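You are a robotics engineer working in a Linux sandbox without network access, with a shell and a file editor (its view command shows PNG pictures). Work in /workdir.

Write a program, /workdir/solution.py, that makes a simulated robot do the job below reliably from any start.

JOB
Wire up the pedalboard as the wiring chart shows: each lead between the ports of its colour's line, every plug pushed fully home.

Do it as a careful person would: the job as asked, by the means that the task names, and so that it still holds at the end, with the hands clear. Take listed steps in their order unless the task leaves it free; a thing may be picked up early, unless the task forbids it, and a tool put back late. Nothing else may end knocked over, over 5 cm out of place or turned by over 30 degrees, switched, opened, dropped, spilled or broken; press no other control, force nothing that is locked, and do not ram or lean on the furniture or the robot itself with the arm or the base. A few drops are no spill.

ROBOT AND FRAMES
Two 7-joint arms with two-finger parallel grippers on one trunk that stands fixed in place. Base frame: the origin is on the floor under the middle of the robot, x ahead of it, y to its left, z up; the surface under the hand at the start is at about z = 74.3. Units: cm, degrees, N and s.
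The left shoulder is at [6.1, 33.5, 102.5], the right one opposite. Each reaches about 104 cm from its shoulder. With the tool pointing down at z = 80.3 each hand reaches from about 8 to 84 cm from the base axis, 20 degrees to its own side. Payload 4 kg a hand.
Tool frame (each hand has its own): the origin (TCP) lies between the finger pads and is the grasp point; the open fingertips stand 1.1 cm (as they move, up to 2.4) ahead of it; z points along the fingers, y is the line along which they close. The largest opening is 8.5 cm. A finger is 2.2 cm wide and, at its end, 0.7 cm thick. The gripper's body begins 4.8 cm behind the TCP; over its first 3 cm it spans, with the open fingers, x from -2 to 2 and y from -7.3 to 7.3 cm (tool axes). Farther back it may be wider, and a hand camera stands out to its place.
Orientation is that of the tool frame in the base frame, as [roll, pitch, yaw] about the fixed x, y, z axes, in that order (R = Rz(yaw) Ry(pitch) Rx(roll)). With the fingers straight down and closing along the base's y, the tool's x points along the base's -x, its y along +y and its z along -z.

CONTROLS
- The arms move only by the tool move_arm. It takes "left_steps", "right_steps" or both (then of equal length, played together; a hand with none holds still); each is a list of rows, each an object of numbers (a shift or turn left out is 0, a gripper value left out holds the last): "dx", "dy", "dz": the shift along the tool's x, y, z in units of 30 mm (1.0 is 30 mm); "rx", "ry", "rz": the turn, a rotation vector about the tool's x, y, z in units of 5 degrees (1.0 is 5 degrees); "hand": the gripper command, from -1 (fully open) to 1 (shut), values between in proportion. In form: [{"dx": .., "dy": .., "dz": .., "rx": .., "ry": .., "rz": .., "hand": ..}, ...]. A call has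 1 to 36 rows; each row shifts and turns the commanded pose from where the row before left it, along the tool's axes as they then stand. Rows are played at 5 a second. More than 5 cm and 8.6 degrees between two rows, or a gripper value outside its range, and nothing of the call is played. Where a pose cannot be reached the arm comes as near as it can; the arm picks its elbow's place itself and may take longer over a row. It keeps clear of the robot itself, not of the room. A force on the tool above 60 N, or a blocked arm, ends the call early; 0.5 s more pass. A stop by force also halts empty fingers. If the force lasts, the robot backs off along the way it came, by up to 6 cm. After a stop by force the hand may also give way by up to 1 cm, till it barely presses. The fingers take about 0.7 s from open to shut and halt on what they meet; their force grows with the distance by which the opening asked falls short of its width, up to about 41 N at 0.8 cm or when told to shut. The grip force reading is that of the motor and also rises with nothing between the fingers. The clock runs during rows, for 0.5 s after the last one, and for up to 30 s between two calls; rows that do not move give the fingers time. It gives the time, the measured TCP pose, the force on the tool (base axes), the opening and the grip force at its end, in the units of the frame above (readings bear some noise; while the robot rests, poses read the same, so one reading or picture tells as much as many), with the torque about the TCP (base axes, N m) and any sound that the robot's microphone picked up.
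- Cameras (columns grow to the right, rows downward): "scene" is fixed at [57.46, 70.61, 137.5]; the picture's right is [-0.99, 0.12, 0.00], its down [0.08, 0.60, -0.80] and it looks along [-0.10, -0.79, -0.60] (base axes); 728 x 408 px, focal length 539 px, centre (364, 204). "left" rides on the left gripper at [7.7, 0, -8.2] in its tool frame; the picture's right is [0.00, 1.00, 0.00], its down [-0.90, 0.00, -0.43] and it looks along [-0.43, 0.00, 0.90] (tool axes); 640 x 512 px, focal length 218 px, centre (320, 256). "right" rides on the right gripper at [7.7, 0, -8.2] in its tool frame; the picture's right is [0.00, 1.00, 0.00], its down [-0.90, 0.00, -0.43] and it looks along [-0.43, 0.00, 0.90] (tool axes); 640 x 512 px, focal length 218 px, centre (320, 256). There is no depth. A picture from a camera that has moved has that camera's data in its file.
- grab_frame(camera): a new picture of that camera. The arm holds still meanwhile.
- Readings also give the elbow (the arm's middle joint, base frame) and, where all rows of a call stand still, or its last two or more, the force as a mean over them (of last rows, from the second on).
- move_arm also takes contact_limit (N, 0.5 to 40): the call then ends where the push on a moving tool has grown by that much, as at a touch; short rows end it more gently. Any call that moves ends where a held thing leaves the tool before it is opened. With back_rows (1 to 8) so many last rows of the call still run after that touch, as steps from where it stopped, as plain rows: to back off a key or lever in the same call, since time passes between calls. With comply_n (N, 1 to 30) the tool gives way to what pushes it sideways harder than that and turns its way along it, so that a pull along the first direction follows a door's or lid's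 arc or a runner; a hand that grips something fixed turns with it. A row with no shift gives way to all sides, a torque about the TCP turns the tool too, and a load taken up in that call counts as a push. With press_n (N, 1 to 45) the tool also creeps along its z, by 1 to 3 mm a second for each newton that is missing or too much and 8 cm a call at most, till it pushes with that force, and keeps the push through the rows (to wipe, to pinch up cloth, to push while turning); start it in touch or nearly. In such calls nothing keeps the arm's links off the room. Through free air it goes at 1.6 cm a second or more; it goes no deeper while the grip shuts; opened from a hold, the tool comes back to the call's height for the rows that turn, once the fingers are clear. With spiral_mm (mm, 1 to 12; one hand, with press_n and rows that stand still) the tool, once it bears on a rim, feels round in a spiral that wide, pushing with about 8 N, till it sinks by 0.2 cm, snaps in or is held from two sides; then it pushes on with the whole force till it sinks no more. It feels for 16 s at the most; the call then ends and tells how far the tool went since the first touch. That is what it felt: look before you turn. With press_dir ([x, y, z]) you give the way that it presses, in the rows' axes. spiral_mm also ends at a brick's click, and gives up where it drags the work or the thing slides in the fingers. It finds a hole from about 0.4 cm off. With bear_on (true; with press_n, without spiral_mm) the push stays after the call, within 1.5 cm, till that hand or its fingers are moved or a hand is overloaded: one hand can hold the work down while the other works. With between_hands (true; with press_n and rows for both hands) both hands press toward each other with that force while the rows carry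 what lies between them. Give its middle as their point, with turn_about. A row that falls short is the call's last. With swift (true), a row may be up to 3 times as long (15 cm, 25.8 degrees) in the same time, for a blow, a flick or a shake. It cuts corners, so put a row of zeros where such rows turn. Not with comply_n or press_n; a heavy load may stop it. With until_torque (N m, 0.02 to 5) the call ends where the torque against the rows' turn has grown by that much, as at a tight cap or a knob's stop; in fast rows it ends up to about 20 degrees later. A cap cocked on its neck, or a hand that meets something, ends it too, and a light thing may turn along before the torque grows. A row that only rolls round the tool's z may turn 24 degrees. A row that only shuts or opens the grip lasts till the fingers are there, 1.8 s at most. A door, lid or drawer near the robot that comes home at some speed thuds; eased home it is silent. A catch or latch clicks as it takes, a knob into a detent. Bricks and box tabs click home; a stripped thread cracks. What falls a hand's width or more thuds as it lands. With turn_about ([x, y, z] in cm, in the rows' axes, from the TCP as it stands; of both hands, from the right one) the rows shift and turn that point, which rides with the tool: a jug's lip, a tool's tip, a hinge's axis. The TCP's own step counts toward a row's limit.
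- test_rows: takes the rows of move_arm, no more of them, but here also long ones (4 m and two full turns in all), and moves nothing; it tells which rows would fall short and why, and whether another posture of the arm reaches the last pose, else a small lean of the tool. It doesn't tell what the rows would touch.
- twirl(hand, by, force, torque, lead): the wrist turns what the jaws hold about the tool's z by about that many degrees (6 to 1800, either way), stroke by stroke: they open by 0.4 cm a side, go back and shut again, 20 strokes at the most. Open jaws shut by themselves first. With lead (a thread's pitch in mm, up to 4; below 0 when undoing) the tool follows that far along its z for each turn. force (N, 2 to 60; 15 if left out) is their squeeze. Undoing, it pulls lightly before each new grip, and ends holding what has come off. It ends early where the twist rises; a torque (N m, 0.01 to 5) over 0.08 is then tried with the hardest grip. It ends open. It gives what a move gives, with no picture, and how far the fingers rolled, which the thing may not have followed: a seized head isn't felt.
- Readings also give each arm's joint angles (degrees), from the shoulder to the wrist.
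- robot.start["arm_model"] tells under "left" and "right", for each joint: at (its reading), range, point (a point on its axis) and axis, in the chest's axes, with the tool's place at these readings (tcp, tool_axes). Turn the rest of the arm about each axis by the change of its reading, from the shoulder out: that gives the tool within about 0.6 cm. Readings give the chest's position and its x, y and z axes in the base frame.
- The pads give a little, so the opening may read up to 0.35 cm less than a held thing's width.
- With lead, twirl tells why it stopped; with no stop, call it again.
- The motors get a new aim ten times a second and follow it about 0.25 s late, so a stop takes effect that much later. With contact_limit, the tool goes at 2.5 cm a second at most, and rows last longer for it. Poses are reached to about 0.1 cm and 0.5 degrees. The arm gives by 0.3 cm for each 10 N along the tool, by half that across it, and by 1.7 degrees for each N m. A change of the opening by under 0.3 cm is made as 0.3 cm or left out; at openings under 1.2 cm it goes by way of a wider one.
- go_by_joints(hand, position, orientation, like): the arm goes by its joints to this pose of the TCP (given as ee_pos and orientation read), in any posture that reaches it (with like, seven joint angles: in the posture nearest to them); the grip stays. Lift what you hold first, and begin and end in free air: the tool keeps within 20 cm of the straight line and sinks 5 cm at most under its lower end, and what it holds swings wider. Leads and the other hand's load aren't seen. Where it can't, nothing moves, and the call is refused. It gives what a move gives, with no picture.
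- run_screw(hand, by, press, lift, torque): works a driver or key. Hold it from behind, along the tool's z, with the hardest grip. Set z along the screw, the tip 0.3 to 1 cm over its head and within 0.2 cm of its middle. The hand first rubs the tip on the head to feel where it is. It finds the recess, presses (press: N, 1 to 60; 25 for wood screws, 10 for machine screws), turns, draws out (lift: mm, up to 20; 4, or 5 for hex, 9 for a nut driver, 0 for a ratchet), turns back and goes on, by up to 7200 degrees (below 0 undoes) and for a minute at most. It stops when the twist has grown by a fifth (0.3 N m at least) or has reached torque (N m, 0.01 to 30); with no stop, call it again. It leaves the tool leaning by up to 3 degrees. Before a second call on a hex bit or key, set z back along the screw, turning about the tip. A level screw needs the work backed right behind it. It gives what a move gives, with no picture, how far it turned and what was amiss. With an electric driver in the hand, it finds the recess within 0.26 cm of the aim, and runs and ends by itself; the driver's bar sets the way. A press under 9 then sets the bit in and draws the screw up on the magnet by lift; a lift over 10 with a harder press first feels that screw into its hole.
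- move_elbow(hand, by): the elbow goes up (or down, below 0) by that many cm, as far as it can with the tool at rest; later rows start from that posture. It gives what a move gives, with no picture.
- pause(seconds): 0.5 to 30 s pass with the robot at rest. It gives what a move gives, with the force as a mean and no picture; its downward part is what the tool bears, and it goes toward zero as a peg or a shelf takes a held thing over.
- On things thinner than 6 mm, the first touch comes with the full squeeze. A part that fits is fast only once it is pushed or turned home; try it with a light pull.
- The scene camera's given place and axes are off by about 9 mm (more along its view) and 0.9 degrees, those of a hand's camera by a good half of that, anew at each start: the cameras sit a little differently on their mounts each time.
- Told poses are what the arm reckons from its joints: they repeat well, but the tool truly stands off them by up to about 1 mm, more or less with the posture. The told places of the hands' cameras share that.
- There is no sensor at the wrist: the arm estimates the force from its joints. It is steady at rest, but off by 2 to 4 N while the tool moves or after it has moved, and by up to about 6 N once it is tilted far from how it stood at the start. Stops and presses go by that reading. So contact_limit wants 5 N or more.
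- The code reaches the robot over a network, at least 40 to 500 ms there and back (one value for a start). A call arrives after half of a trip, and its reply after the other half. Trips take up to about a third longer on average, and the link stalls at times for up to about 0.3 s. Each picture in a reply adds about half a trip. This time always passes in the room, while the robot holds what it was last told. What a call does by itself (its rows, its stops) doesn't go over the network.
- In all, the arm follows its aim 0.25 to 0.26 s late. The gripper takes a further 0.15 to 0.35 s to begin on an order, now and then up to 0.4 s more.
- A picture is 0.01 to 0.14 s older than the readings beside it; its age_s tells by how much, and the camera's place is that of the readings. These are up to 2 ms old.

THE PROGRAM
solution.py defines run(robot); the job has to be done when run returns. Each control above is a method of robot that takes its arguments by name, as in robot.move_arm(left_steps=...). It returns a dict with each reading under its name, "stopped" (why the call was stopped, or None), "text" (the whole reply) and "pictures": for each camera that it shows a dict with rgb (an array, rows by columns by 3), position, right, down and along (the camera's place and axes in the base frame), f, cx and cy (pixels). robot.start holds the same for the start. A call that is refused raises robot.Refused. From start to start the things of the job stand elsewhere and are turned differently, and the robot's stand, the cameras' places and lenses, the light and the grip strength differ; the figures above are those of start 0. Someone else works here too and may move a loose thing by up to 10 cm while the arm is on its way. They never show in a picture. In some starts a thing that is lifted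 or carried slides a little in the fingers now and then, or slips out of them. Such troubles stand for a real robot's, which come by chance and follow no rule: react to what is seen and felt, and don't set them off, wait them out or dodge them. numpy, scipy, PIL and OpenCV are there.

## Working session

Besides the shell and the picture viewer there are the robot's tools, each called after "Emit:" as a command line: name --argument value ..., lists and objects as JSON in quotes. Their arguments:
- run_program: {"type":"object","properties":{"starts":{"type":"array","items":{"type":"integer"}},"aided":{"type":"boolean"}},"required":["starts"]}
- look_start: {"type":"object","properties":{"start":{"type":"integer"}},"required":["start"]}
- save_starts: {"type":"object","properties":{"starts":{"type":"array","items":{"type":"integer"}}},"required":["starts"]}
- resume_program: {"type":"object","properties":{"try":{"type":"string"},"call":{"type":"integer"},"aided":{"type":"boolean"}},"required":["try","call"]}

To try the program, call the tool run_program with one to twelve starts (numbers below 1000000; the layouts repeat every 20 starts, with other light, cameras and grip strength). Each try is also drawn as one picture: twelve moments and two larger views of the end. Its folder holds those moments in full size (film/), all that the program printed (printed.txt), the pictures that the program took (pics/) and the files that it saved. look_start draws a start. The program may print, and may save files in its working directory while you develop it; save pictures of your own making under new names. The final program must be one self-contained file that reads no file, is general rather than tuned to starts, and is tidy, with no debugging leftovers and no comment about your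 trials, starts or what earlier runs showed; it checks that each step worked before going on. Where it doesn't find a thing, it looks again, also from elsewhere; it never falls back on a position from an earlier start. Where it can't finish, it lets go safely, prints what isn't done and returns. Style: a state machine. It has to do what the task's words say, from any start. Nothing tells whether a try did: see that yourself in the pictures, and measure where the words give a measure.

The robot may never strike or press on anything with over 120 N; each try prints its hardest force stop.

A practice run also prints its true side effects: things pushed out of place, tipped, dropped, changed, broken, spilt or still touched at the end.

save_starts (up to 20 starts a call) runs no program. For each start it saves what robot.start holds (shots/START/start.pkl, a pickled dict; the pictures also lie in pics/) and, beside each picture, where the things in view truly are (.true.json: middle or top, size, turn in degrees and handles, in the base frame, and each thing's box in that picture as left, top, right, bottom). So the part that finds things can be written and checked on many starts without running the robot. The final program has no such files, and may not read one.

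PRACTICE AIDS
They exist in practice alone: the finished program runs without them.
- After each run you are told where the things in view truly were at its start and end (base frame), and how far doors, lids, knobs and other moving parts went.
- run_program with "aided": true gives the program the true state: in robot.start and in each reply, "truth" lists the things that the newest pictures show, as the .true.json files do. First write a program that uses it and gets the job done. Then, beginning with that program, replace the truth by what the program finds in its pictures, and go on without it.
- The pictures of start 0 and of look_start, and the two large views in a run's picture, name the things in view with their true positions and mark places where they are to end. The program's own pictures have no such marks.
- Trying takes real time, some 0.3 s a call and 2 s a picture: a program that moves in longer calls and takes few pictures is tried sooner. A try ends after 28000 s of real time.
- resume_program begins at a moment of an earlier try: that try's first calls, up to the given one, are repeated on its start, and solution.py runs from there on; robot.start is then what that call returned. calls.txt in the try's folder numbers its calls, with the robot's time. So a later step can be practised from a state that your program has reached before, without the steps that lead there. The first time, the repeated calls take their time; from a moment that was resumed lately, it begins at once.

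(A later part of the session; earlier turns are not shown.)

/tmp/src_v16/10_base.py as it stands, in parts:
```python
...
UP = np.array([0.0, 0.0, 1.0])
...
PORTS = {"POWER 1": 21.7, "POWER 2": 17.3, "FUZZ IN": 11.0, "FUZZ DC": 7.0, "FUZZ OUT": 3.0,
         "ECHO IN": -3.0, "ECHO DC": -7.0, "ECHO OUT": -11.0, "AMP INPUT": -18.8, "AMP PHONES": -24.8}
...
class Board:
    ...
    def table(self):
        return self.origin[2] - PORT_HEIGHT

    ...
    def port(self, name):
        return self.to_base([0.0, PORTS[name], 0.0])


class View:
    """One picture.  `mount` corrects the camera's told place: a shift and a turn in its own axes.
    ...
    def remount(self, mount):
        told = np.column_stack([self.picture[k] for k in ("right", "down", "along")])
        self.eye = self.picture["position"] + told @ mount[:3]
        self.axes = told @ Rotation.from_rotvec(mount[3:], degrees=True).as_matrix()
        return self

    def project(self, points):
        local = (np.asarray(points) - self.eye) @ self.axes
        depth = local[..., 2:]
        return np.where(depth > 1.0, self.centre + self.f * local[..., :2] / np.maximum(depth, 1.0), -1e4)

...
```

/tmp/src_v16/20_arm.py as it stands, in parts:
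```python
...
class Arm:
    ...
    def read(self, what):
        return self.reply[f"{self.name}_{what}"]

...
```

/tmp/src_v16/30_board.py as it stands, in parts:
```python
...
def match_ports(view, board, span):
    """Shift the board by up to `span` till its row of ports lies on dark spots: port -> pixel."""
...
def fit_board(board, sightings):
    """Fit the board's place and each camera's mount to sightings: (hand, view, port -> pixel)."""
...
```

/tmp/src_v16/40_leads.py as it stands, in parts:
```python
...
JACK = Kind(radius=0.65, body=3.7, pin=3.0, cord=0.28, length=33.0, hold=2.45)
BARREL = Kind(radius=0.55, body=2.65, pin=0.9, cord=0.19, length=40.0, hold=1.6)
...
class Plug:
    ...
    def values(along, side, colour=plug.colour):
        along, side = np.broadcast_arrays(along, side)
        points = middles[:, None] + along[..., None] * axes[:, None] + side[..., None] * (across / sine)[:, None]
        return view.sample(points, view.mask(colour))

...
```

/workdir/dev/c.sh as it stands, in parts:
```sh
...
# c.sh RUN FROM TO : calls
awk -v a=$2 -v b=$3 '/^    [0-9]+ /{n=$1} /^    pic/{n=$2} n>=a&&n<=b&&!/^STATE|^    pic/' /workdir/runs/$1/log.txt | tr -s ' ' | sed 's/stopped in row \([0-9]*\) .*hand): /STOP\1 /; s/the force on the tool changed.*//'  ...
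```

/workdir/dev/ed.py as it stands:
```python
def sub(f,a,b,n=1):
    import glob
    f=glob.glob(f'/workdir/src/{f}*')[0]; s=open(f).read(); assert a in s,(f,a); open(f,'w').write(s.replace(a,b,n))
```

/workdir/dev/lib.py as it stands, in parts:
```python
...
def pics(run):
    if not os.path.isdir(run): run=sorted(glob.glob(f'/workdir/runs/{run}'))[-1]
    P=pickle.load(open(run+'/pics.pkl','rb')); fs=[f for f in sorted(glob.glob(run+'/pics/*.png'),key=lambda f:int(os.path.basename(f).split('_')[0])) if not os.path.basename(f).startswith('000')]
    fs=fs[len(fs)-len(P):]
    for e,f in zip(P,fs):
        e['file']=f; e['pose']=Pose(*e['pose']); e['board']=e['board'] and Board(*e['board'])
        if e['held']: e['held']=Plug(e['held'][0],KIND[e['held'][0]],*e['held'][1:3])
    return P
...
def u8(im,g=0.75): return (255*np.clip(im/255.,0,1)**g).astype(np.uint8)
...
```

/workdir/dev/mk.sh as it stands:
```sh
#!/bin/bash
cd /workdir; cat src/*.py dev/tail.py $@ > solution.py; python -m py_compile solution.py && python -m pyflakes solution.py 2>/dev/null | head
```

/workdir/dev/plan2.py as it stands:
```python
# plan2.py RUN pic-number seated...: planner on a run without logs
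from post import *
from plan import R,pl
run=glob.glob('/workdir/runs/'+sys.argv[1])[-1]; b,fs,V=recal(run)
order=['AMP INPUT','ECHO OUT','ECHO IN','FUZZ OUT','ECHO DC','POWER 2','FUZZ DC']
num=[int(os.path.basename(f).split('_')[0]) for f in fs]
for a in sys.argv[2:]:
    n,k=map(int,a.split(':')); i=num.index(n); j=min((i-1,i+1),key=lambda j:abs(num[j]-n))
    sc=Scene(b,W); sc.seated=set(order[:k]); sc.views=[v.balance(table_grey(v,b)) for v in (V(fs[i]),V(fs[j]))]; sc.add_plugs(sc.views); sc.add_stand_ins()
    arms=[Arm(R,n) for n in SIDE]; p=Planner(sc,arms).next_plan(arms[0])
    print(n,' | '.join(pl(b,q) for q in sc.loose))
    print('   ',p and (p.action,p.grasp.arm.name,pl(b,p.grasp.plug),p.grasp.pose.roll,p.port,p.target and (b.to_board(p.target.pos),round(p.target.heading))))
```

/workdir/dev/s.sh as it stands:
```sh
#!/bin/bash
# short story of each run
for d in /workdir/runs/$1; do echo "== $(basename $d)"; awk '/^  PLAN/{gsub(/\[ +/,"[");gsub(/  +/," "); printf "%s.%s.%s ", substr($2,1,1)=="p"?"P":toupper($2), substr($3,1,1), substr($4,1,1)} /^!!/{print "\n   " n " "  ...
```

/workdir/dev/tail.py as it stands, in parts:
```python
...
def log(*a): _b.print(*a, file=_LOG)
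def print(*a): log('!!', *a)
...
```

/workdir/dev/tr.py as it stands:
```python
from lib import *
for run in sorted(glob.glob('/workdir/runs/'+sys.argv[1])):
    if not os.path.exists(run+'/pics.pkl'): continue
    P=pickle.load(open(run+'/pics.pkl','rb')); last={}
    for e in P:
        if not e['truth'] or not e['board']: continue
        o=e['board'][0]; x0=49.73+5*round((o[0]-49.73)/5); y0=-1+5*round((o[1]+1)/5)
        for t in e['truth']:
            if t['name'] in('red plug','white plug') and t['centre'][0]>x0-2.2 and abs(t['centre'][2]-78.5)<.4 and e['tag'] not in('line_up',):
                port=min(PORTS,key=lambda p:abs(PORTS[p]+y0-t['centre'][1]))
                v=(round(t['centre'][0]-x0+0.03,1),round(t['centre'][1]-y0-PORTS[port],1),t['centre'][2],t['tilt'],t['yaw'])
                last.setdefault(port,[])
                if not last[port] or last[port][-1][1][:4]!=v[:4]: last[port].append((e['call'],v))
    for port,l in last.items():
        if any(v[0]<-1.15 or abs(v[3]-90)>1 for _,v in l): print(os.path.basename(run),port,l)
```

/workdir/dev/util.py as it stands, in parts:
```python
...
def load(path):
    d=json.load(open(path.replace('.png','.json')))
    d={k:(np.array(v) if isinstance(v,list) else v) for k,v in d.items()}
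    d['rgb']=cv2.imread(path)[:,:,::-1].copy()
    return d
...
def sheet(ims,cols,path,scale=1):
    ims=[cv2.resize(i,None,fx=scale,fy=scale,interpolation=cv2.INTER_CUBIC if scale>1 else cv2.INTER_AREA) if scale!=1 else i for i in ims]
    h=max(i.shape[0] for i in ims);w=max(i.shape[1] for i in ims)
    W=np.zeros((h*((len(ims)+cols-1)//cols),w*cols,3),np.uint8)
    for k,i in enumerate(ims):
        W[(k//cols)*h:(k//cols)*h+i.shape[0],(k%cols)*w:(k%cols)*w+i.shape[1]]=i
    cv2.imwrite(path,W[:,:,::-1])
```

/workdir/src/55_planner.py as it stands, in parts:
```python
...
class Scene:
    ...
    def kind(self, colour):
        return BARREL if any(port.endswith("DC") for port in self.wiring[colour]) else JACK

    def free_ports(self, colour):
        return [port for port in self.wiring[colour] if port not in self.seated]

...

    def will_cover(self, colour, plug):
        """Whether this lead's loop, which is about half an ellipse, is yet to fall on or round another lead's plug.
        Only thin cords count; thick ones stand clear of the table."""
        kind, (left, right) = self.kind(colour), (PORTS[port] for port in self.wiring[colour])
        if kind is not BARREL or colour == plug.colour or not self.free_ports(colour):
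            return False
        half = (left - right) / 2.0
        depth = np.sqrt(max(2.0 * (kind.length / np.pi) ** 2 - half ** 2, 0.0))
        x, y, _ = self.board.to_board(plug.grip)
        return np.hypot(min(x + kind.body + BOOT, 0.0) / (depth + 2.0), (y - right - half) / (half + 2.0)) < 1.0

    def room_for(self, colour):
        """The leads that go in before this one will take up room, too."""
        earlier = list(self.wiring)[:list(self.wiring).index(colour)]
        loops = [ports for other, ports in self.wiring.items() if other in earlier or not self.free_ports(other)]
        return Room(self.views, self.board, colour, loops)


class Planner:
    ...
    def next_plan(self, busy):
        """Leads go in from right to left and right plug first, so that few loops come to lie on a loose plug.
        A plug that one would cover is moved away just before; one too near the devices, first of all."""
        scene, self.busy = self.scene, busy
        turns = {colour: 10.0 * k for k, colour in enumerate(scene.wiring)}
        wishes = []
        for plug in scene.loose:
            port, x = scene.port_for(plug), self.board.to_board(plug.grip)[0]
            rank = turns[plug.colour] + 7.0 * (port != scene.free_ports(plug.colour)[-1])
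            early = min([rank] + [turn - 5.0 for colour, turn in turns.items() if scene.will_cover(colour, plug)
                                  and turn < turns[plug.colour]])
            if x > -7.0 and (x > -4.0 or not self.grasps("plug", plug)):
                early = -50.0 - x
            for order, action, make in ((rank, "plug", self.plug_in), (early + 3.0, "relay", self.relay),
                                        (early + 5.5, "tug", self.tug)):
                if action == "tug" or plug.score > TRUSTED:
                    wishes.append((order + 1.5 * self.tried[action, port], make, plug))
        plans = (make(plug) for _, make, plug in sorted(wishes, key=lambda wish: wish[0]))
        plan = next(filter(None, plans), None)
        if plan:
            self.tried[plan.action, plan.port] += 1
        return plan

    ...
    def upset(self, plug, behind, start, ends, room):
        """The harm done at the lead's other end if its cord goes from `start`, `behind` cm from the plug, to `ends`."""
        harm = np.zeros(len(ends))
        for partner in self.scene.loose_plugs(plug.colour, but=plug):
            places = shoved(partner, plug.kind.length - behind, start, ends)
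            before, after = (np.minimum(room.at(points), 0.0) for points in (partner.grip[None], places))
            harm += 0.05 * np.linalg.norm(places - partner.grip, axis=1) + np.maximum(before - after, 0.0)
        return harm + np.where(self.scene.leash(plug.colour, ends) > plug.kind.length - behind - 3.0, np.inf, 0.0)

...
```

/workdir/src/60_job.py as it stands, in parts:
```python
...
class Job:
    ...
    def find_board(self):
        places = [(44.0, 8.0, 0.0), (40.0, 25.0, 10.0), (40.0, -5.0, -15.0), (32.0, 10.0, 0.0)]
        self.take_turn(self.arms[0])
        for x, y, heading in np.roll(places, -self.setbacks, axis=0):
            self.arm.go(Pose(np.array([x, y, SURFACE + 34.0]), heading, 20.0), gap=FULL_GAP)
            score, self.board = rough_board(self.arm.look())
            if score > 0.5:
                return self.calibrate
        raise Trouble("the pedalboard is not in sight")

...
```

View /tmp/m0.png

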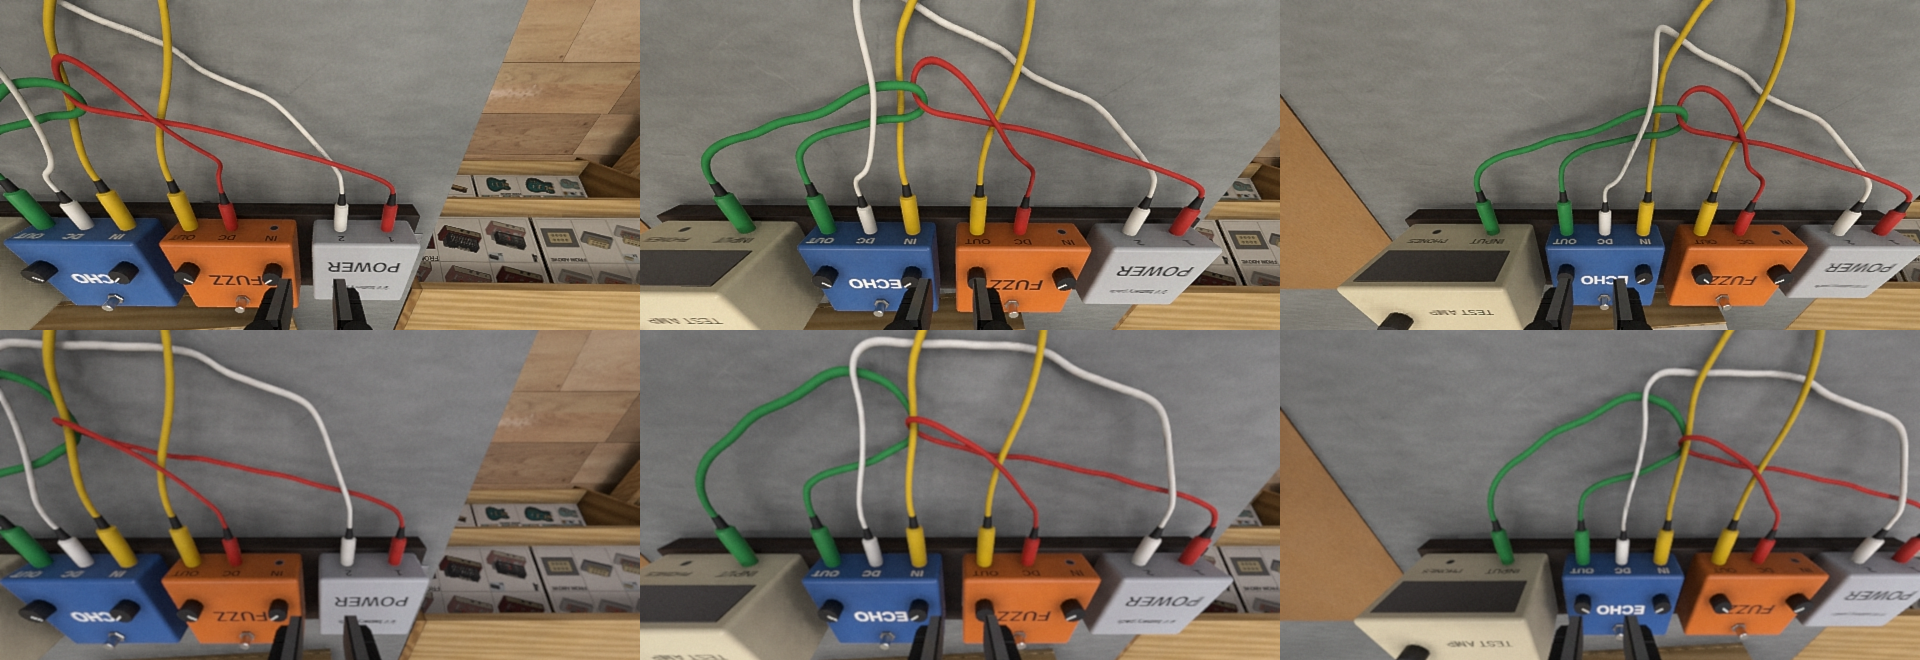

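```bash
cd /workdir; python - <<'E'
exec(open('/workdir/dev/ed.py').read())
sub('55','''    def will_cover(self, colour, plug):
        """Whether this lead's loop, which is about half an ellipse, is yet to fall on or round another lead's plug.
        Only thin cords count; thick ones stand clear of the table."""
        kind, (left, right) = self.kind(colour), (PORTS[port] for port in self.wiring[colour])
        if kind is not BARREL or colour == plug.colour or not self.free_ports(colour):
            return False
''','''    def earlier(self, colour):
        """The leads that go in before this one."""
        return list(self.wiring)[:list(self.wiring).index(colour)]

    def crossings(self, colour, start, ends):
        """Over how many thick leads, which would later loop round it, a cord is laid from `start` to `ends`."""
        count = np.zeros(len(ends))
        for plugs in map(self.loose_plugs, self.earlier(colour)):
            if len(plugs) == 2 and plugs[0].kind is JACK:
                origin, normal = plugs[0].middle, np.cross(UP, plugs[1].middle - plugs[0].middle)
                count += ((ends - origin) @ normal) * ((start - origin) @ normal) < 0.0
        return count

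    def will_cover(self, colour, plug):
        """Whether this lead's loop, which is about half an ellipse, is yet to fall on or round the plug.
        Only thin cords count; thick ones stand clear of the table."""
        kind, (left, right) = self.kind(colour), (PORTS[port] for port in self.wiring[colour])
        if kind is JACK or not self.free_ports(colour):
            return False
''')
sub('55','''        earlier = list(self.wiring)[:list(self.wiring).index(colour)]
        loops = [ports for other, ports in self.wiring.items() if other in earlier or not self.free_ports(other)]
''','''        loops = [ports for other, ports in self.wiring.items()
                 if other in self.earlier(colour) or not self.free_ports(other)]
''')
sub('55','''            early = min([rank] + [turn - 5.0 for colour, turn in turns.items() if scene.will_cover(colour, plug)
                                  and turn < turns[plug.colour]])
''','''            early = min((turns[colour] - 5.0 for colour in scene.earlier(plug.colour)
                         if scene.will_cover(colour, plug)), default=rank)
''')
sub('55','''        """The harm done at the lead's other end if its cord goes from `start`, `behind` cm from the plug, to `ends`."""
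        harm = np.zeros(len(ends))
''','''        """The harm done to the rest of the lead if its cord goes from `start`, `behind` cm from the plug, to `ends`."""
        harm = 1.5 * self.scene.crossings(plug.colour, start, ends)
''')
E
awk 'length>120' src/*.py; cd dev; python plan.py '030*8007' 34 53 162; python plan.py '030*8017' 34; python plan.py '030*27247' 34 53; python plan.py '030*8000' 34 55;  python plan2.py '029*23163' 42:0; python plan2.py '029*26226' 67:0
```

```text
34 g[-16.   12.3  -3.8] h105 s0.93 | g[-11.7 -25.9  -3.8] h-87 s0.91 | y[-25.2  18.5  -3.8] h96 s0.98 | y[-21.3 -19.8  -3.8] h-84 s0.95 | w[-10.5 -19.5  -4. ] h-107 s0.99 | w[-14.8  23.6  -4. ] h103 s0.95 | r[-6.5 13.8 -4. ] h94 s0.93 | r[ -2.4 -30.4  -4. ] h-84 s0.88
    ('tug', 'right', 'r[-5.8 -2.9 -4.3] h-84 s0.00', 0.0, 'FUZZ DC', array([-11.86,   2.12,  -2.11])) 0.4s
53 g[-16.   12.2  -3.8] h106 s0.94 | g[-11.7 -25.9  -3.8] h-88 s0.90 | y[-25.2  18.5  -3.8] h96 s0.98 | y[-21.3 -19.8  -3.8] h-84 s0.96 | w[-10.5 -19.5  -4. ] h-107 s0.99 | w[-14.8  23.6  -4. ] h103 s0.93 | r[-7.3 17.7 -4. ] h61 s0.91 | r[ -3.7 -24.6  -4. ] h-72 s0.89
    ('relay', 'right', 'r[ -3.7 -24.6  -4. ] h-72 s0.89', np.float64(24.0), 'FUZZ DC', array([ -8.  , -24.  ,  -2.11])) 0.1s
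162 w[-14.7  23.6  -4. ] h103 s0.96 | w[-10.4 -19.5  -4. ] h-104 s0.87 | r[-16.9 -23.3  -4. ] h-80 s0.86 | r[-6.8 18.5 -4. ] h60 s0.81
    ('relay', 'left', 'r[-6.8 18.5 -4. ] h60 s0.81', 0.0, 'POWER 1', array([-9.5 , 21.  , -2.11])) 0.2s
34 g[-12.8  12.1  -3.8] h87 s0.91 | g[-13.9 -26.3  -3.8] h-96 s0.90 | y[-26.1  11.3  -3.8] h88 s0.97 | y[-28.  -27.3  -3.8] h-93 s0.97 | w[ -8.8 -21.2  -4. ] h-89 s0.99 | w[-7.8 23.  -4. ] h82 s0.97 | r[-18.6 -30.9  -4. ] h-105 s0.94 | r[-4.4 11.  -4. ] h63 s0.89
    ('relay', 'left', 'r[-4.4 11.  -4. ] h63 s0.89', np.float64(-12.0), 'POWER 1', array([-12.5 ,  21.  ,  -2.11])) 0.1s
34 g[-16.   12.2  -3.8] h105 s0.90 | g[-11.8 -25.9  -3.8] h-87 s0.84 | y[-25.2  18.5  -3.8] h96 s0.97 | y[-21.4 -19.8  -3.8] h-84 s0.87 | w[-10.6 -19.6  -4. ] h-106 s1.00 | w[-14.8  23.6  -4. ] h103 s0.96 | r[-6.5 13.7 -4. ] h95 s0.83 | r[ -2.5 -30.5  -4. ] h-84 s0.79
    ('tug', 'right', 'r[ -3.9 -12.7  -4.3] h-81 s0.00', np.float64(8.0), 'FUZZ DC', array([-11.18,  -8.78,  -1.95])) 0.3s
53 g[-16.   12.2  -3.8] h105 s0.91 | g[-11.8 -25.9  -3.8] h-87 s0.85 | y[-25.2  18.5  -3.8] h96 s0.96 | y[-21.4 -19.8  -3.8] h-84 s0.89 | w[-10.5 -19.6  -4. ] h-107 s1.00 | w[-14.8  23.6  -4. ] h104 s0.95 | r[-5.6 17.2 -4. ] h76 s0.85 | r[ -4.8 -25.2  -4. ] h-61 s0.81
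    ('relay', 'right', 'r[ -4.8 -25.2  -4. ] h-61 s0.81', np.float64(16.0), 'FUZZ DC', array([ -9.5 , -31.5 ,  -2.11])) 0.1s
34 g[-14.3  20.4  -3.8] h91 s0.86 | g[-13.3 -18.1  -3.8] h-88 s0.86 | y[-27.8  15.1  -3.8] h97 s0.96 | y[-22.5 -23.   -3.8] h-82 s0.89 | w[-4.4 14.  -4. ] h91 s0.99 | w[ -3.3 -30.6  -4. ] h-88 s0.94 | r[-11.4  12.9  -4. ] h92 s0.85 | r[ -9.7 -31.5  -4. ] h-86 s0.79
    ('relay', 'right', 'w[ -3.3 -30.6  -4. ] h-88 s0.94', np.float64(24.0), 'ECHO DC', array([-12.5 , -24.  ,  -2.11])) 0.1s
42 g[-11.6  11.7  -3.8] h102 s0.90 | g[ -3.4 -26.   -3.8] h-75 s0.77 | y[-23.7 -20.4  -3.8] h-92 s0.96 | y[-21.7  18.1  -3.8] h87 s0.95 | w[-4.5 17.6 -4. ] h87 s1.00 | w[ -7.  -26.9  -4. ] h-92 s0.98 | r[-17.2  25.1  -4. ] h88 s0.95 | r[-19.  -19.3  -4. ] h-92 s0.94
    ('relay', 'right', 'g[ -3.4 -26.   -3.8] h-75 s0.77', np.float64(24.0), 'AMP INPUT', (array([-12.5 , -24.  ,  -2.11]), -75))
67 g[-11.4  10.   -3.8] h105 s0.88 | g[ -2.2 -27.3  -3.8] h-84 s0.82 | y[-28.8  21.3  -3.8] h96 s0.96 | y[-25.6 -17.   -3.8] h-86 s0.93 | w[-5.3 24.3 -4. ] h89 s1.00 | w[ -6.8 -20.3  -4. ] h-91 s0.98 | r[-20.7 -24.5  -4. ] h-87 s0.94 | r[-22.8  19.9  -4. ] h93 s0.92
    ('tug', 'right', 'g[-6.2 -8.7 -4.2] h-63 s0.00', 0.0, 'AMP INPUT', (array([-10.19,  -1.71,  -2.11]), -63))
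numpy/_core/fromnumeric.py:3860: RuntimeWarning: Mean of empty slice.
  return _methods._mean(a, axis=axis, dtype=dtype,
numpy/_core/_methods.py:136: RuntimeWarning: invalid value encountered in divide
  ret = um.true_divide(
/workdir/src/10_base.py:193: RuntimeWarning: invalid value encountered in cast
  around = cv2.medianBlur(np.uint8(100.0 * (mask + 1.0)), 45) / 100.0 - 1.0
```

```bash
cd /workdir; echo 'DOUBT = -1.0' > /tmp/doubt.py; dev/mk.sh /tmp/doubt.py
```

```text
(no output)
```

Emit:
run_program --starts '[8117,8107,8114]' --aided true

```text
start 8117: the program ran to its end; ended at 1053 s after 527 calls; force stops 0; side effects: none; picture: runs/031_start8117/film.png
truly, at the start (base frame, cm): yellow patch lead middle [42.6, -9.0, 74.3]; yellow plug middle [43.8, 11.4, 74.6], turned 5.0 degrees; yellow plug middle [41.8, -29.4, 74.6], turned 18.0 degrees; green patch lead middle [56.8, -8.2, 74.5]; green plug middle [57.0, 12.2, 74.6], turned 179.0 degrees; green plug middle [55.7, -28.4, 74.6], turned 14.0 degrees; red power lead middle [57.5, -10.6, 74.3]; red plug middle [65.4, 10.2, 74.6], turned 9.0 degrees; red plug middle [51.1, -32.1, 74.6], turned -18.0 degrees; white power lead middle [61.0, 0.0, 74.3]; white plug middle [62.0, 22.1, 74.6], turned 9.0 degrees; white plug middle [61.0, -22.3, 74.6], turned 9.0 degrees
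truly, at the end (base frame, cm): yellow patch lead middle [58.0, 1.3, 76.5]; yellow plug middle [69.1, 2.0, 78.5], turned 100.0 degrees; yellow plug middle [69.1, -4.0, 78.5], turned -95.0 degrees; green patch lead middle [62.0, -10.0, 77.4]; green plug middle [69.1, -12.0, 78.5], turned 91.0 degrees; green plug middle [69.1, -19.8, 78.5], turned -91.0 degrees; red power lead middle [62.8, 6.4, 77.9]; red plug middle [68.5, 20.6, 78.5], turned 95.0 degrees; red plug middle [68.5, 6.0, 78.6], turned 88.0 degrees; white power lead middle [59.8, 1.5, 76.3]; white plug middle [68.5, 16.3, 78.4], turned -169.0 degrees; white plug middle [68.5, -8.0, 78.6], turned -100.0 degrees; blue duster middle [63.3, -63.1, 76.4], its own corners [[67.3, -61.2, 74.4], [60.9, -53.4, 74.4], [69.6, -62.8, 76.7], [59.5, -74.9, 74.4]], 22% lying open; cleaner bottle middle [48.5, -83.4, 79.4], turned -90.0 degrees; polish bottle middle [57.0, -83.4, 79.4], turned -90.0 degrees
seated 8 moves 14 setbacks 1 t 1053.3

start 8107: the program ran to its end; ended at 1129 s after 568 calls; force stops 0; side effects: none; picture: runs/031_start8107/film.png
truly, at the start (base frame, cm): yellow patch lead middle [41.3, -6.6, 74.3]; yellow plug middle [39.4, 13.7, 74.6], turned 13.0 degrees; yellow plug middle [43.5, -26.9, 74.6], turned 26.0 degrees; green patch lead middle [51.8, -12.7, 74.3]; green plug middle [48.5, 7.4, 74.6], turned 20.0 degrees; green plug middle [53.0, -33.1, 74.6], turned 7.0 degrees; red power lead middle [60.1, -14.4, 74.3]; red plug middle [58.3, 7.9, 74.6], turned -175.0 degrees; red plug middle [62.3, -36.6, 74.6], turned 7.0 degrees; white power lead middle [54.6, -4.0, 74.3]; white plug middle [49.9, 17.7, 74.6], turned 32.0 degrees; white plug middle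 [54.2, -25.6, 74.6], turned 7.0 degrees
truly, at the end (base frame, cm): yellow patch lead middle [52.7, -5.2, 76.8]; yellow plug middle [64.1, -3.0, 78.5], turned 89.0 degrees; yellow plug middle [64.1, -9.0, 78.5], turned -95.0 degrees; green patch lead middle [52.6, -20.4, 76.8]; green plug middle [64.1, -17.0, 78.5], turned 89.0 degrees; green plug middle [64.1, -24.8, 78.5], turned -95.0 degrees; red power lead middle [52.2, 8.6, 75.9]; red plug middle [63.5, 15.8, 78.4], turned 93.0 degrees; red plug middle [63.5, 1.1, 78.4], turned -35.0 degrees; white power lead middle [53.5, -0.2, 75.9]; white plug middle [63.5, 11.4, 78.4], turned -116.0 degrees; white plug middle [63.6, -13.0, 78.4], turned -55.0 degrees; blue duster middle [58.4, -68.1, 76.4], its own corners [[62.3, -66.2, 74.4], [55.9, -58.4, 74.4], [64.6, -67.8, 76.7], [54.6, -79.9, 74.4]], 22% lying open; cleaner bottle middle [43.5, -88.4, 79.4], turned -90.0 degrees; polish bottle middle [52.0, -88.4, 79.4], turned -90.0 degrees
seated 8 moves 17 setbacks 4 t 1128.6

start 8114: the program ran to its end; ended at 802 s after 422 calls; force stops 0; side effects: none; picture: runs/031_start8114/film.png
truly, at the start (base frame, cm): yellow patch lead middle [26.0, -3.0, 74.3]; yellow plug middle [24.2, 17.3, 74.6], turned 13.0 degrees; yellow plug middle [28.1, -23.3, 74.6], turned 26.0 degrees; green patch lead middle [38.2, -2.7, 74.3]; green plug middle [38.7, 17.7, 74.6], turned 10.0 degrees; green plug middle [37.8, -23.1, 74.6], turned 6.0 degrees; red power lead middle [34.2, -1.9, 74.3]; red plug middle [35.3, 20.4, 74.6], turned 70.0 degrees; red plug middle [33.3, -24.3, 74.6], turned 8.0 degrees; white power lead middle [42.7, -6.2, 74.3]; white plug middle [42.0, 16.2, 74.6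], turned 16.0 degrees; white plug middle [43.6, -28.5, 74.6], turned 10.0 degrees; wiring chart middle [73.8, -2.2, 91.1], turned -84.0 degrees
truly, at the end (base frame, cm): yellow patch lead middle [37.7, -0.2, 76.8]; yellow plug middle [49.1, 2.0, 78.5], turned 115.0 degrees; yellow plug middle [49.1, -4.0, 78.5], turned -109.0 degrees; green patch lead middle [37.6, -15.1, 76.7]; green plug middle [49.1, -12.0, 78.5], turned -115.0 degrees; green plug middle [49.1, -19.8, 78.5], turned 72.0 degrees; red power lead middle [37.2, 13.4, 76.3]; red plug middle [48.5, 20.7, 78.4], turned 87.0 degrees; red plug middle [48.6, 6.0, 78.5], turned -18.0 degrees; white power lead middle [38.5, 4.7, 76.0]; white plug middle [48.6, 16.3, 78.5], turned 150.0 degrees; white plug middle [48.6, -8.0, 78.5], turned -40.0 degrees; blue duster middle [43.3, -63.1, 76.4], its own corners [[47.3, -61.2, 74.4], [40.9, -53.4, 74.4], [49.6, -62.8, 76.7], [39.5, -74.9, 74.4]], 22% lying open; polish bottle middle [37.0, -83.4, 79.4], turned -90.0 degrees; fret oil bottle middle [45.5, -83.4, 79.4], turned -90.0 degrees; cleaner bottle middle [28.5, -83.4, 79.4], turned -90.0 degrees
seated 8 moves 9 setbacks 0 t 802.1
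```

```bash
cd /workdir; dev/s.sh '031*' | cut -c1-260; cd dev; python tr.py '031*'; cd ..; grep -n -A13 "STATE press_home" runs/031_start8114/log.txt | tr -s ' ' | grep -v "pic\|STATE" | sed 's/stopped in row \([0-9]*\) .*hand): /STOP\1 /; s/the force on the tool changed.*//' | cut -d- -f2- | cut -c1-190 | grep -v "gap 2.3\|gap 2.4" | tail -36
```

```text
== 031_start8107
TUG.r.r RELAY.r.r P.r.g 
   78 !! Setback in aim: the green lead cannot be taken as it lies
RELAY.r.g P.r.g P.r.g P.r.y P.l.y 
   182 !! Setback in pick: the fingers met something 0.28 cm too high
P.r.y RELAY.r.r TUG.r.w P.r.w P.l.w 
   285 !! Setback in pick: the fingers met something 0.29 cm too high
P.r.w P.r.r P.l.r 
   348 !! Setback in pick: the fingers met something 0.29 cm too high
P.r.r PRESS(389) spiral(396) PRESS(412) spiral(419) PRESS(435) spiral(442) PRESS(458) spiral(465) PRESS(481) spiral(488) PRESS(504) spiral(511) PRESS(527) spiral(534) PRESS(550) spiral(557) 
   568 !! Done: every plug is home in its port.

     SEATS {'-0.11, '-0.14, '-0.06, '-0.1, '0.07, '0.02, '0.13, '0.08}
== 031_start8114
RELAY.r.w P.r.g P.l.g P.r.y P.r.y P.r.w P.r.w P.r.r P.l.r PRESS(243) spiral(250) PRESS(266) spiral(273) PRESS(289) spiral(296) PRESS(312) spiral(319) PRESS(335) spiral(342) PRESS(358) spiral(365) PRESS(381) spiral(388) P
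   422 !! Done: every plug is home in its port.

     SEATS {'-0.08, '-0.09, '-0.08, '-0.08, '-0.04, '-0.02, '0.03, '-0.0}
== 031_start8117
RELAY.l.r P.r.g P.r.g 
   84 !! Setback in aim: the green lead cannot be taken as it lies
RELAY.l.g TUG.l.g P.r.g P.r.y P.l.y RELAY.l.r RELAY.r.w P.r.w P.l.w P.r.r P.l.r PRESS(344) spiral(351) PRESS(367) spiral(376) PRESS(392) spiral(399) PRESS(415) spiral(422) PRESS(438) spiral(447) PRESS(463) spiral(470) PR
   527 !! Done: every plug is home in its port.

     SEATS {'-0.1, '-0.14, '-0.06, '-0.08, '-0.0, '-0.18, '-0.03, '-0.06}
031_start8107 ECHO DC [(274, (-1.1, 0.0, 78.5, 90, -92.0)), (516, (-1.1, 0.0, 78.4, 93, -54.0)), (562, (-1.1, 0.0, 78.4, 92, -55.0))]
031_start8107 POWER 2 [(315, (-1.1, 0.0, 78.5, 90, -89.0)), (493, (-1.2, 0.1, 78.4, 94, -122.0)), (516, (-1.2, 0.1, 78.4, 93, -116.0))]
031_start8107 FUZZ DC [(337, (-1.1, 0.0, 78.5, 91, -18.0)), (378, (-1.1, 0.0, 78.5, 90, -20.0)), (562, (-1.2, 0.1, 78.4, 93, -35.0))]
031_start8107 POWER 1 [(378, (-1.1, 0.0, 78.5, 90, 91.0)), (539, (-1.2, 0.1, 78.4, 93, 93.0))]
031_start8114 POWER 2 [(187, (-1.1, 0.0, 78.5, 90, 91.0)), (347, (-1.1, 0.0, 78.4, 92, 153.0)), (370, (-1.1, 0.0, 78.5, 91, 150.0))]
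031_start8114 POWER 1 [(232, (-1.1, 0.0, 78.5, 90, 90.0)), (393, (-1.2, 0.0, 78.4, 93, 87.0))]
031_start8117 ECHO DC [(263, (-1.1, 0.0, 78.5, 91, 18.0)), (286, (-1.1, 0.0, 78.5, 90, 97.0)), (475, (-1.2, 0.0, 78.6, 87, -101.0))]
031_start8117 POWER 2 [(286, (-1.1, 0.0, 78.5, 90, -90.0)), (452, (-1.2, 0.0, 78.4, 94, -174.0)), (475, (-1.2, 0.0, 78.4, 93, -172.0))]
031_start8117 FUZZ DC [(310, (-1.1, 0.0, 78.5, 90, 90.0)), (521, (-1.2, 0.0, 78.6, 87, 88.0))]
031_start8117 POWER 1 [(333, (-1.1, -0.1, 78.5, 90, 93.0)), (381, (-1.2, -0.1, 78.5, 90, 94.0)), (452, (-1.2, -0.2, 78.5, 90, 96.0)), (498, (-1.2, -0.1, 78.6, 88, 96.0)), (521, (-1.2, -0.1, 78.5, 89, 95.0))]
 340 l 13 {'cont': 32.0} t631 [-3.92 17.31 1.7 ] h-0 l-0 r0 F [-28.5 0.1 5.4] gap 0.69 
 341 l 1 t632 [-3.93 17.32 1.72] h-0 l-1 r1 F [-1.8 0.1 0.6] gap 0.69 
 342 l 3 {'pres': 28.0, 'spir': 4.0} t649 [-4.05 17.3 1.74] h-0 l-1 r1 F [-9.7 0.5 1.4] gap 0.63 
 343 l 1 t649 [-4.04 17.29 1.73] h-0 l-1 r1 F [-9.5 0.3 1.8] gap 0.63 
 344 l 1 t651 [-4.04 17.3 1.74] h-0 l-1 r1 F [ 0.1 -2. -0.7] gap 1.29 
 345 l 3 t652 [-3.57 17.11 5.74] h-0 l-1 r1 F [ 1.1 -0.7 -0.9] gap 1.29 
-
 360 l 10 t670 [-3.98 -7.07 6.68] h0 l-0 r0 F [ 0.2 -1.6 -0.3] gap 1.88 
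 361 l 9 {'cont': 6.0} t672 [-3.91 -6.99 1.65] h0 l-0 r0 F [ 0.3 -1.1 -0.2] gap 1.88 
 362 l 1 t674 [-3.9 -7.01 1.65] h0 l-0 r0 F [ 0.7 -1.6 -0.3] gap 0.69 
 363 l 13 {'cont': 32.0} t677 [-3.91 -7.12 1.51] h-0 l0 r1 F [-23.1 3.3 3.7] gap 0.69 
 364 l 1 t678 [-3.93 -7.12 1.5 ] h-0 l0 r1 F [-0.6 -0.1 2.1] gap 0.69 
 365 l 3 {'pres': 28.0, 'spir': 4.0} t695 [-4.08 -7.11 1.48] h-1 l-0 r1 F [-8.4 0.8 0.2] gap 0.63 
 366 l 1 t695 [-4.08 -7.11 1.48] h-1 l-0 r1 F [-8.5 1.1 0.5] gap 0.63 
 367 l 1 t697 [-4.09 -7.09 1.48] h-1 l-0 r1 F [-0.2 -1.2 0. ] gap 1.29 
 368 l 3 t698 [-3.57 -7.2 5.67] h-1 l0 r1 F [ 0.1 -1.4 -2.2] gap 1.29 
-
 383 l 14 t716 [-4.09 21.74 6.82] h0 l0 r-0 F [-0.7 -1.8 -0.9] gap 1.88 
 384 l 9 {'cont': 6.0} t718 [-4.02 21.76 1.73] h0 l0 r-0 F [-0.9 -0.8 0.5] gap 1.88 
 385 l 1 t720 [-4.03 21.76 1.74] h0 l0 r-0 F [-1. -0.7 0.5] gap 0.69 
 386 l 13 {'cont': 32.0} t723 [-3.98 21.68 1.49] h-0 l-0 r0 F [-28.4 -0.6 5. ] gap 0.69 
 387 l 1 t723 [-4. 21.67 1.47] h-0 l0 r0 F [-1.6 -0.6 2.5] gap 0.69 
 388 l 3 {'pres': 28.0, 'spir': 4.0} t740 [-4.1 21.7 1.49] h-0 l-1 r0 F [-5.3 -2.1 -1.3] gap 0.59 
 389 l 1 t741 [-4.1 21.71 1.49] h-0 l-1 r0 F [-5.5 -2.2 -0.6] gap 0.59 
 390 l 1 t743 [-4.11 21.7 1.49] h-0 l-1 r0 F [ 1.6 -1.2 0. ] gap 1.29 
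 391 l 3 t744 [-3.64 21.7 5.65] h0 l0 r1 F [ 1.3 -1.8 -1.1] gap 1.29 
-
 406 l 7 t761 [-3.91 7.04 6.75] h0 l0 r0 F [0.8 0.2 0.1] gap 1.88 
 407 l 9 {'cont': 6.0} t763 [-3.89 7.04 1.78] h0 l0 r0 F [ 1.2 -0.4 -0.9] gap 1.88 
 408 l 1 t765 [-3.89 7.05 1.77] h0 l0 r0 F [ 1.3 -0.4 -0.7] gap 0.69 
 409 l 13 {'cont': 32.0} t768 [-3.88 6.92 1.61] h-0 l-0 r1 F [-27. 2.1 4. ] gap 0.69 
 410 l 1 t768 [-3.89 6.92 1.62] h-0 l-0 r1 F [-1.8 1.3 1.2] gap 0.69 
 411 l 3 {'pres': 28.0, 'spir': 4.0} t786 [-4.02 6.93 1.62] h-0 l-1 r1 F [-7.8 0.5 0.5] gap 0.63 
 412 l 1 t786 [-4.02 6.93 1.62] h-0 l-1 r1 F [-7.8 0.4 0.2] gap 0.63 
 413 l 1 t788 [-4.01 6.93 1.63] h-0 l-1 r1 F [ 0.3 0.1 -0.4] gap 1.29 
 414 l 3 t790 [-3.58 6.88 5.77] h-0 l-0 r1 F [ 0.4 -1.1 -1. ] gap 1.29 
```

```bash
cd /workdir; cat > dev/th.py <<'E'
import glob,re,sys,numpy as np
for d in sorted(glob.glob('/workdir/runs/'+sys.argv[1])):
    try: L=open(d+'/log.txt').read().split('\n')
    except: continue
    st=None; out={'l':[],'r':[]}; bz=None
    for i,l in enumerate(L):
        if l.startswith('  board'): bz=re.search(r'\[(.*?)\]',l).group(1).split()[2]
        if l.startswith('STATE'): st=l.split()[1]
        if l.startswith('  aimed'): act=l.split()[1]; z=float(re.search(r'\[(.*?)\]',l).group(1).split()[2]); roll=abs(float(re.search(r'roll (\S+)',l).group(1)))
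        if st=='pick' and "{'cont': 5.0}" in l and roll==0 and z<-3.8 and 'stopped' in l:
            out[l.split()[1]].append(float(re.search(r'\[(.*?)\]',l).group(1).split()[2])+4.5-2.39)
    print(d.split('/')[-1].ljust(15),bz,' '.join(h+':'+' '.join('%d'%round(100*v) for v in out[h]) for h in out))
E
python dev/th.py '0[23]*'
```

```text
020_start5006   9.04, l:-10 -6 -7 -8 -6 r:-4 -2
020_start5010   78.5 l:20 -6 -2 -4 -2 r:-2 -3 -2 0
020_start5015   78.47 l:88 5 4 5 6 r:3 36 38 4 5
020_start5018   78.54 l:-3 -1 -4 -1 r:22 -4 -7
021_start5006   None l: r:
022_start5006   None l: r:
023_start5006   None l: r:
024_start5006   None l: r:
025_start5006   None l: r:
026_start7004   78.49 l:4 42 2 2 1 6 2 4 5 3 r:6 9 38 37 48 42 8 9 7
026_start7008   78.51 l:1 2 2 r:-2 -2 -1 -1 1
026_start7012   3.97, l:6 5 3 5 6 37 7 6 8 r:11 45 12 8 9 10 10 10
026_start7019   78.47 l:6 2 4 5 r:6
027_start7002   78.53 l:-6 -4 -6 -6 -6 -7 -5 -4 -6 -3 -4 -7 -4 -4 -4 r:-1 2
027_start7003   4.03, l:9 12 12 10 12 12 12 11 12 12 12 12 13 r:14 12 12 14 12 12 11
027_start7006   78.53 l:24 62 -2 -2 -3 -2 1 -2 -2 -2 -1 1 -1 1 -1 -2 0 -1 0 1 -1 r:5 77 56 0 2 2 0 0 1
027_start7011   78.46 l:3 4 4 5 5 4 5 r:4 5 4 8
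027_start7014   78.48 l:5 3 3 4 4 7 6 7 5 3 5 5 4 4 r:4 1 3 2 6 5 5 3 5 5 4 2 4
027_start7015   78.61 l:85 12 -8 -9 -9 -8 r:-19 -21 -16 -16 -14 -17 -15 -15 -15
028_start7001   78.49 l:7 7 12 10 r:0 1 4 3 0 5 1
028_start7013   78.5 l:1 2 1 1 2 1 -2 1 2 r:55 2 3 2
030_start20100  78.48 l:-4 -1 -1 -2 r:4 3 4 6 3 2
030_start27247  78.49 l:3 3 3 3 r:2 3 2 5 4
030_start8000   78.48 l:0 0 3 2 2 r:1 2 2 2 2
030_start8007   78.53 l:0 0 0 3 2 r:4 1 1 0 3 1
030_start8017   78.48 l:5 7 9 r:2 3 3 5 4 4
031_start8107   78.24 l:28 29 29 r:24 22 22 24 25 25 25 27 24
031_start8114   78.51 l:-2 2 r:-1 -2 -1 1 1 -2
031_start8117   78.55 l:-3 -3 0 0 r:-6 -4 -2 0 -4
```

```bash
cd /workdir; grep -A3 "^  board" runs/031_start8107/log.txt | head -3 | cut -c1-400; cd dev; cat > cal.py <<'E'
from lib import *
P=pics(sys.argv[1]); C=[e for e in P if e['tag']=='calibrate']; b0=C[0]['board']; print(b0)
S=[]
for e in C:
    v=View(load(e['file'])); m=match_ports(v,b0,2.5); S.append((e['hand'],v,m))
b,m,err=fit_board(b0,[s for s in S if s[2]]); print(b,m,err)
ims=[]
for hand,v,ports in S:
    v.remount(m[hand]); im=u8(np.float32(v.picture['rgb'])).copy()
    print(hand,' '.join('%s%s'%(n[0]+n.split()[1][:2],np.round(v.project(b.port(n))-p,1)) for n,p in ports.items()).replace(' ]',']').replace('[ ','['))
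    for p in ports.values(): cv2.circle(im,tuple(np.int32(np.round(p))),7,(0,255,0),1)
    ims.append(im[60:420])
sheet(ims,3,'/tmp/m0.png')
E
python cal.py '031*8107'
```

```text
  board Board(origin=array([64.78, -6.09, 78.24]), yaw=-0.02429175412658635) [array([-0.16,  0.12,  0.61, -0.32,  0.28,  0.38]), array([-0.15, -0.72,  0.45, -0.03, -0.18,  0.02])] [array([130.63, 124.91, 121.31], dtype=float32), array([130.88, 128.8 , 128.1 ], dtype=float32)]
STATE read_chart
    31 r 8  t45 [10.04 -4.09 30.06] h0 l45 r-0 F [-1.6  0.6  2. ] gap 8.52    
Board(origin=array([62.5, -6. , 78.8]), yaw=3.0)
Board(origin=array([64.78, -6.09, 78.24]), yaw=np.float64(-0.024292446984895744)) {'left': array([-0.16,  0.12,  0.61, -0.32,  0.28,  0.38]), 'right': array([-0.15, -0.72,  0.45, -0.03, -0.18,  0.02])} 0.0590008536882749
left P1[0.2 -0.3] P2[0.2 -0.3] FIN[0.2 -0.4] FDC[0.2 -0.4] FOU[0.2 -0.4] EIN[0.3 -0.5] EDC[0.3 -0.5] EOU[0.4 -0.5] AIN[0.7 -0.6] APH[0.9 -0.6]
left P1[-0.3  0.5] P2[-0.4  0.4] FIN[-0.6  0.3] FDC[-0.7  0.3] EIN[-1.2  0.] EDC[-1.4 -0.1]
left P1[-0.4  0.3] P2[-0.3  0.2] FDC[-0.2  0.2] FOU[-0.2  0.2] EIN[-0.1  0.1] AIN[-0.1  0.1] APH[-0.2  0.2]
left FIN[0.1 -0.3] FDC[0.2 -0.3] FOU[0.2 -0.3] EDC[0.1 -0.2] EOU[0.1 -0.2] AIN[0.1 -0.1] APH[0.  -0.1]
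left P1[0.2 0.] P2[0.3 0.2] FOU[0.4 0.6] EIN[0.5 0.8]
right P1[-0.1  0.3] P2[-0.2  0.2] FIN[-0.2  0.2] FDC[-0.1  0.1] FOU[-0.1  0.] EIN[-0.2 -0.] EDC[-0.2  0.] EOU[-0.3 -0.1] AIN[-0.5 -0.2] APH[-0.6 -0.3]
right FIN[-0.8  0.2] FDC[-0.5  0.1] FOU[-0.4 -0.1] EDC[-0.2 -0.2] EOU[-0.2 -0.2] AIN[-0.1 -0.1] APH[-0.2 -0.1]
right P1[0.8 0.7] P2[0.5 0.6] FOU[0.2 0.5] EIN[0.1 0.5] EDC[0.1 0.4] AIN[0.1 0.5] APH[0.3 0.5]
right P1[0.6 -1.4] P2[0.7 -1.3] FIN[0.8 -0.9] FDC[0.7 -0.9] FOU[0.8 -0.8] EIN[0.9 -0.5] EDC[0.9 -0.3] EOU[1.1 -0.1]
right FDC[-1.   0.1] FOU[-0.9  0.1] EIN[-0.7  0.] EDC[-0.6 -0.] AIN[-0.4 -0.1] APH[-0.3 -0.1]
```

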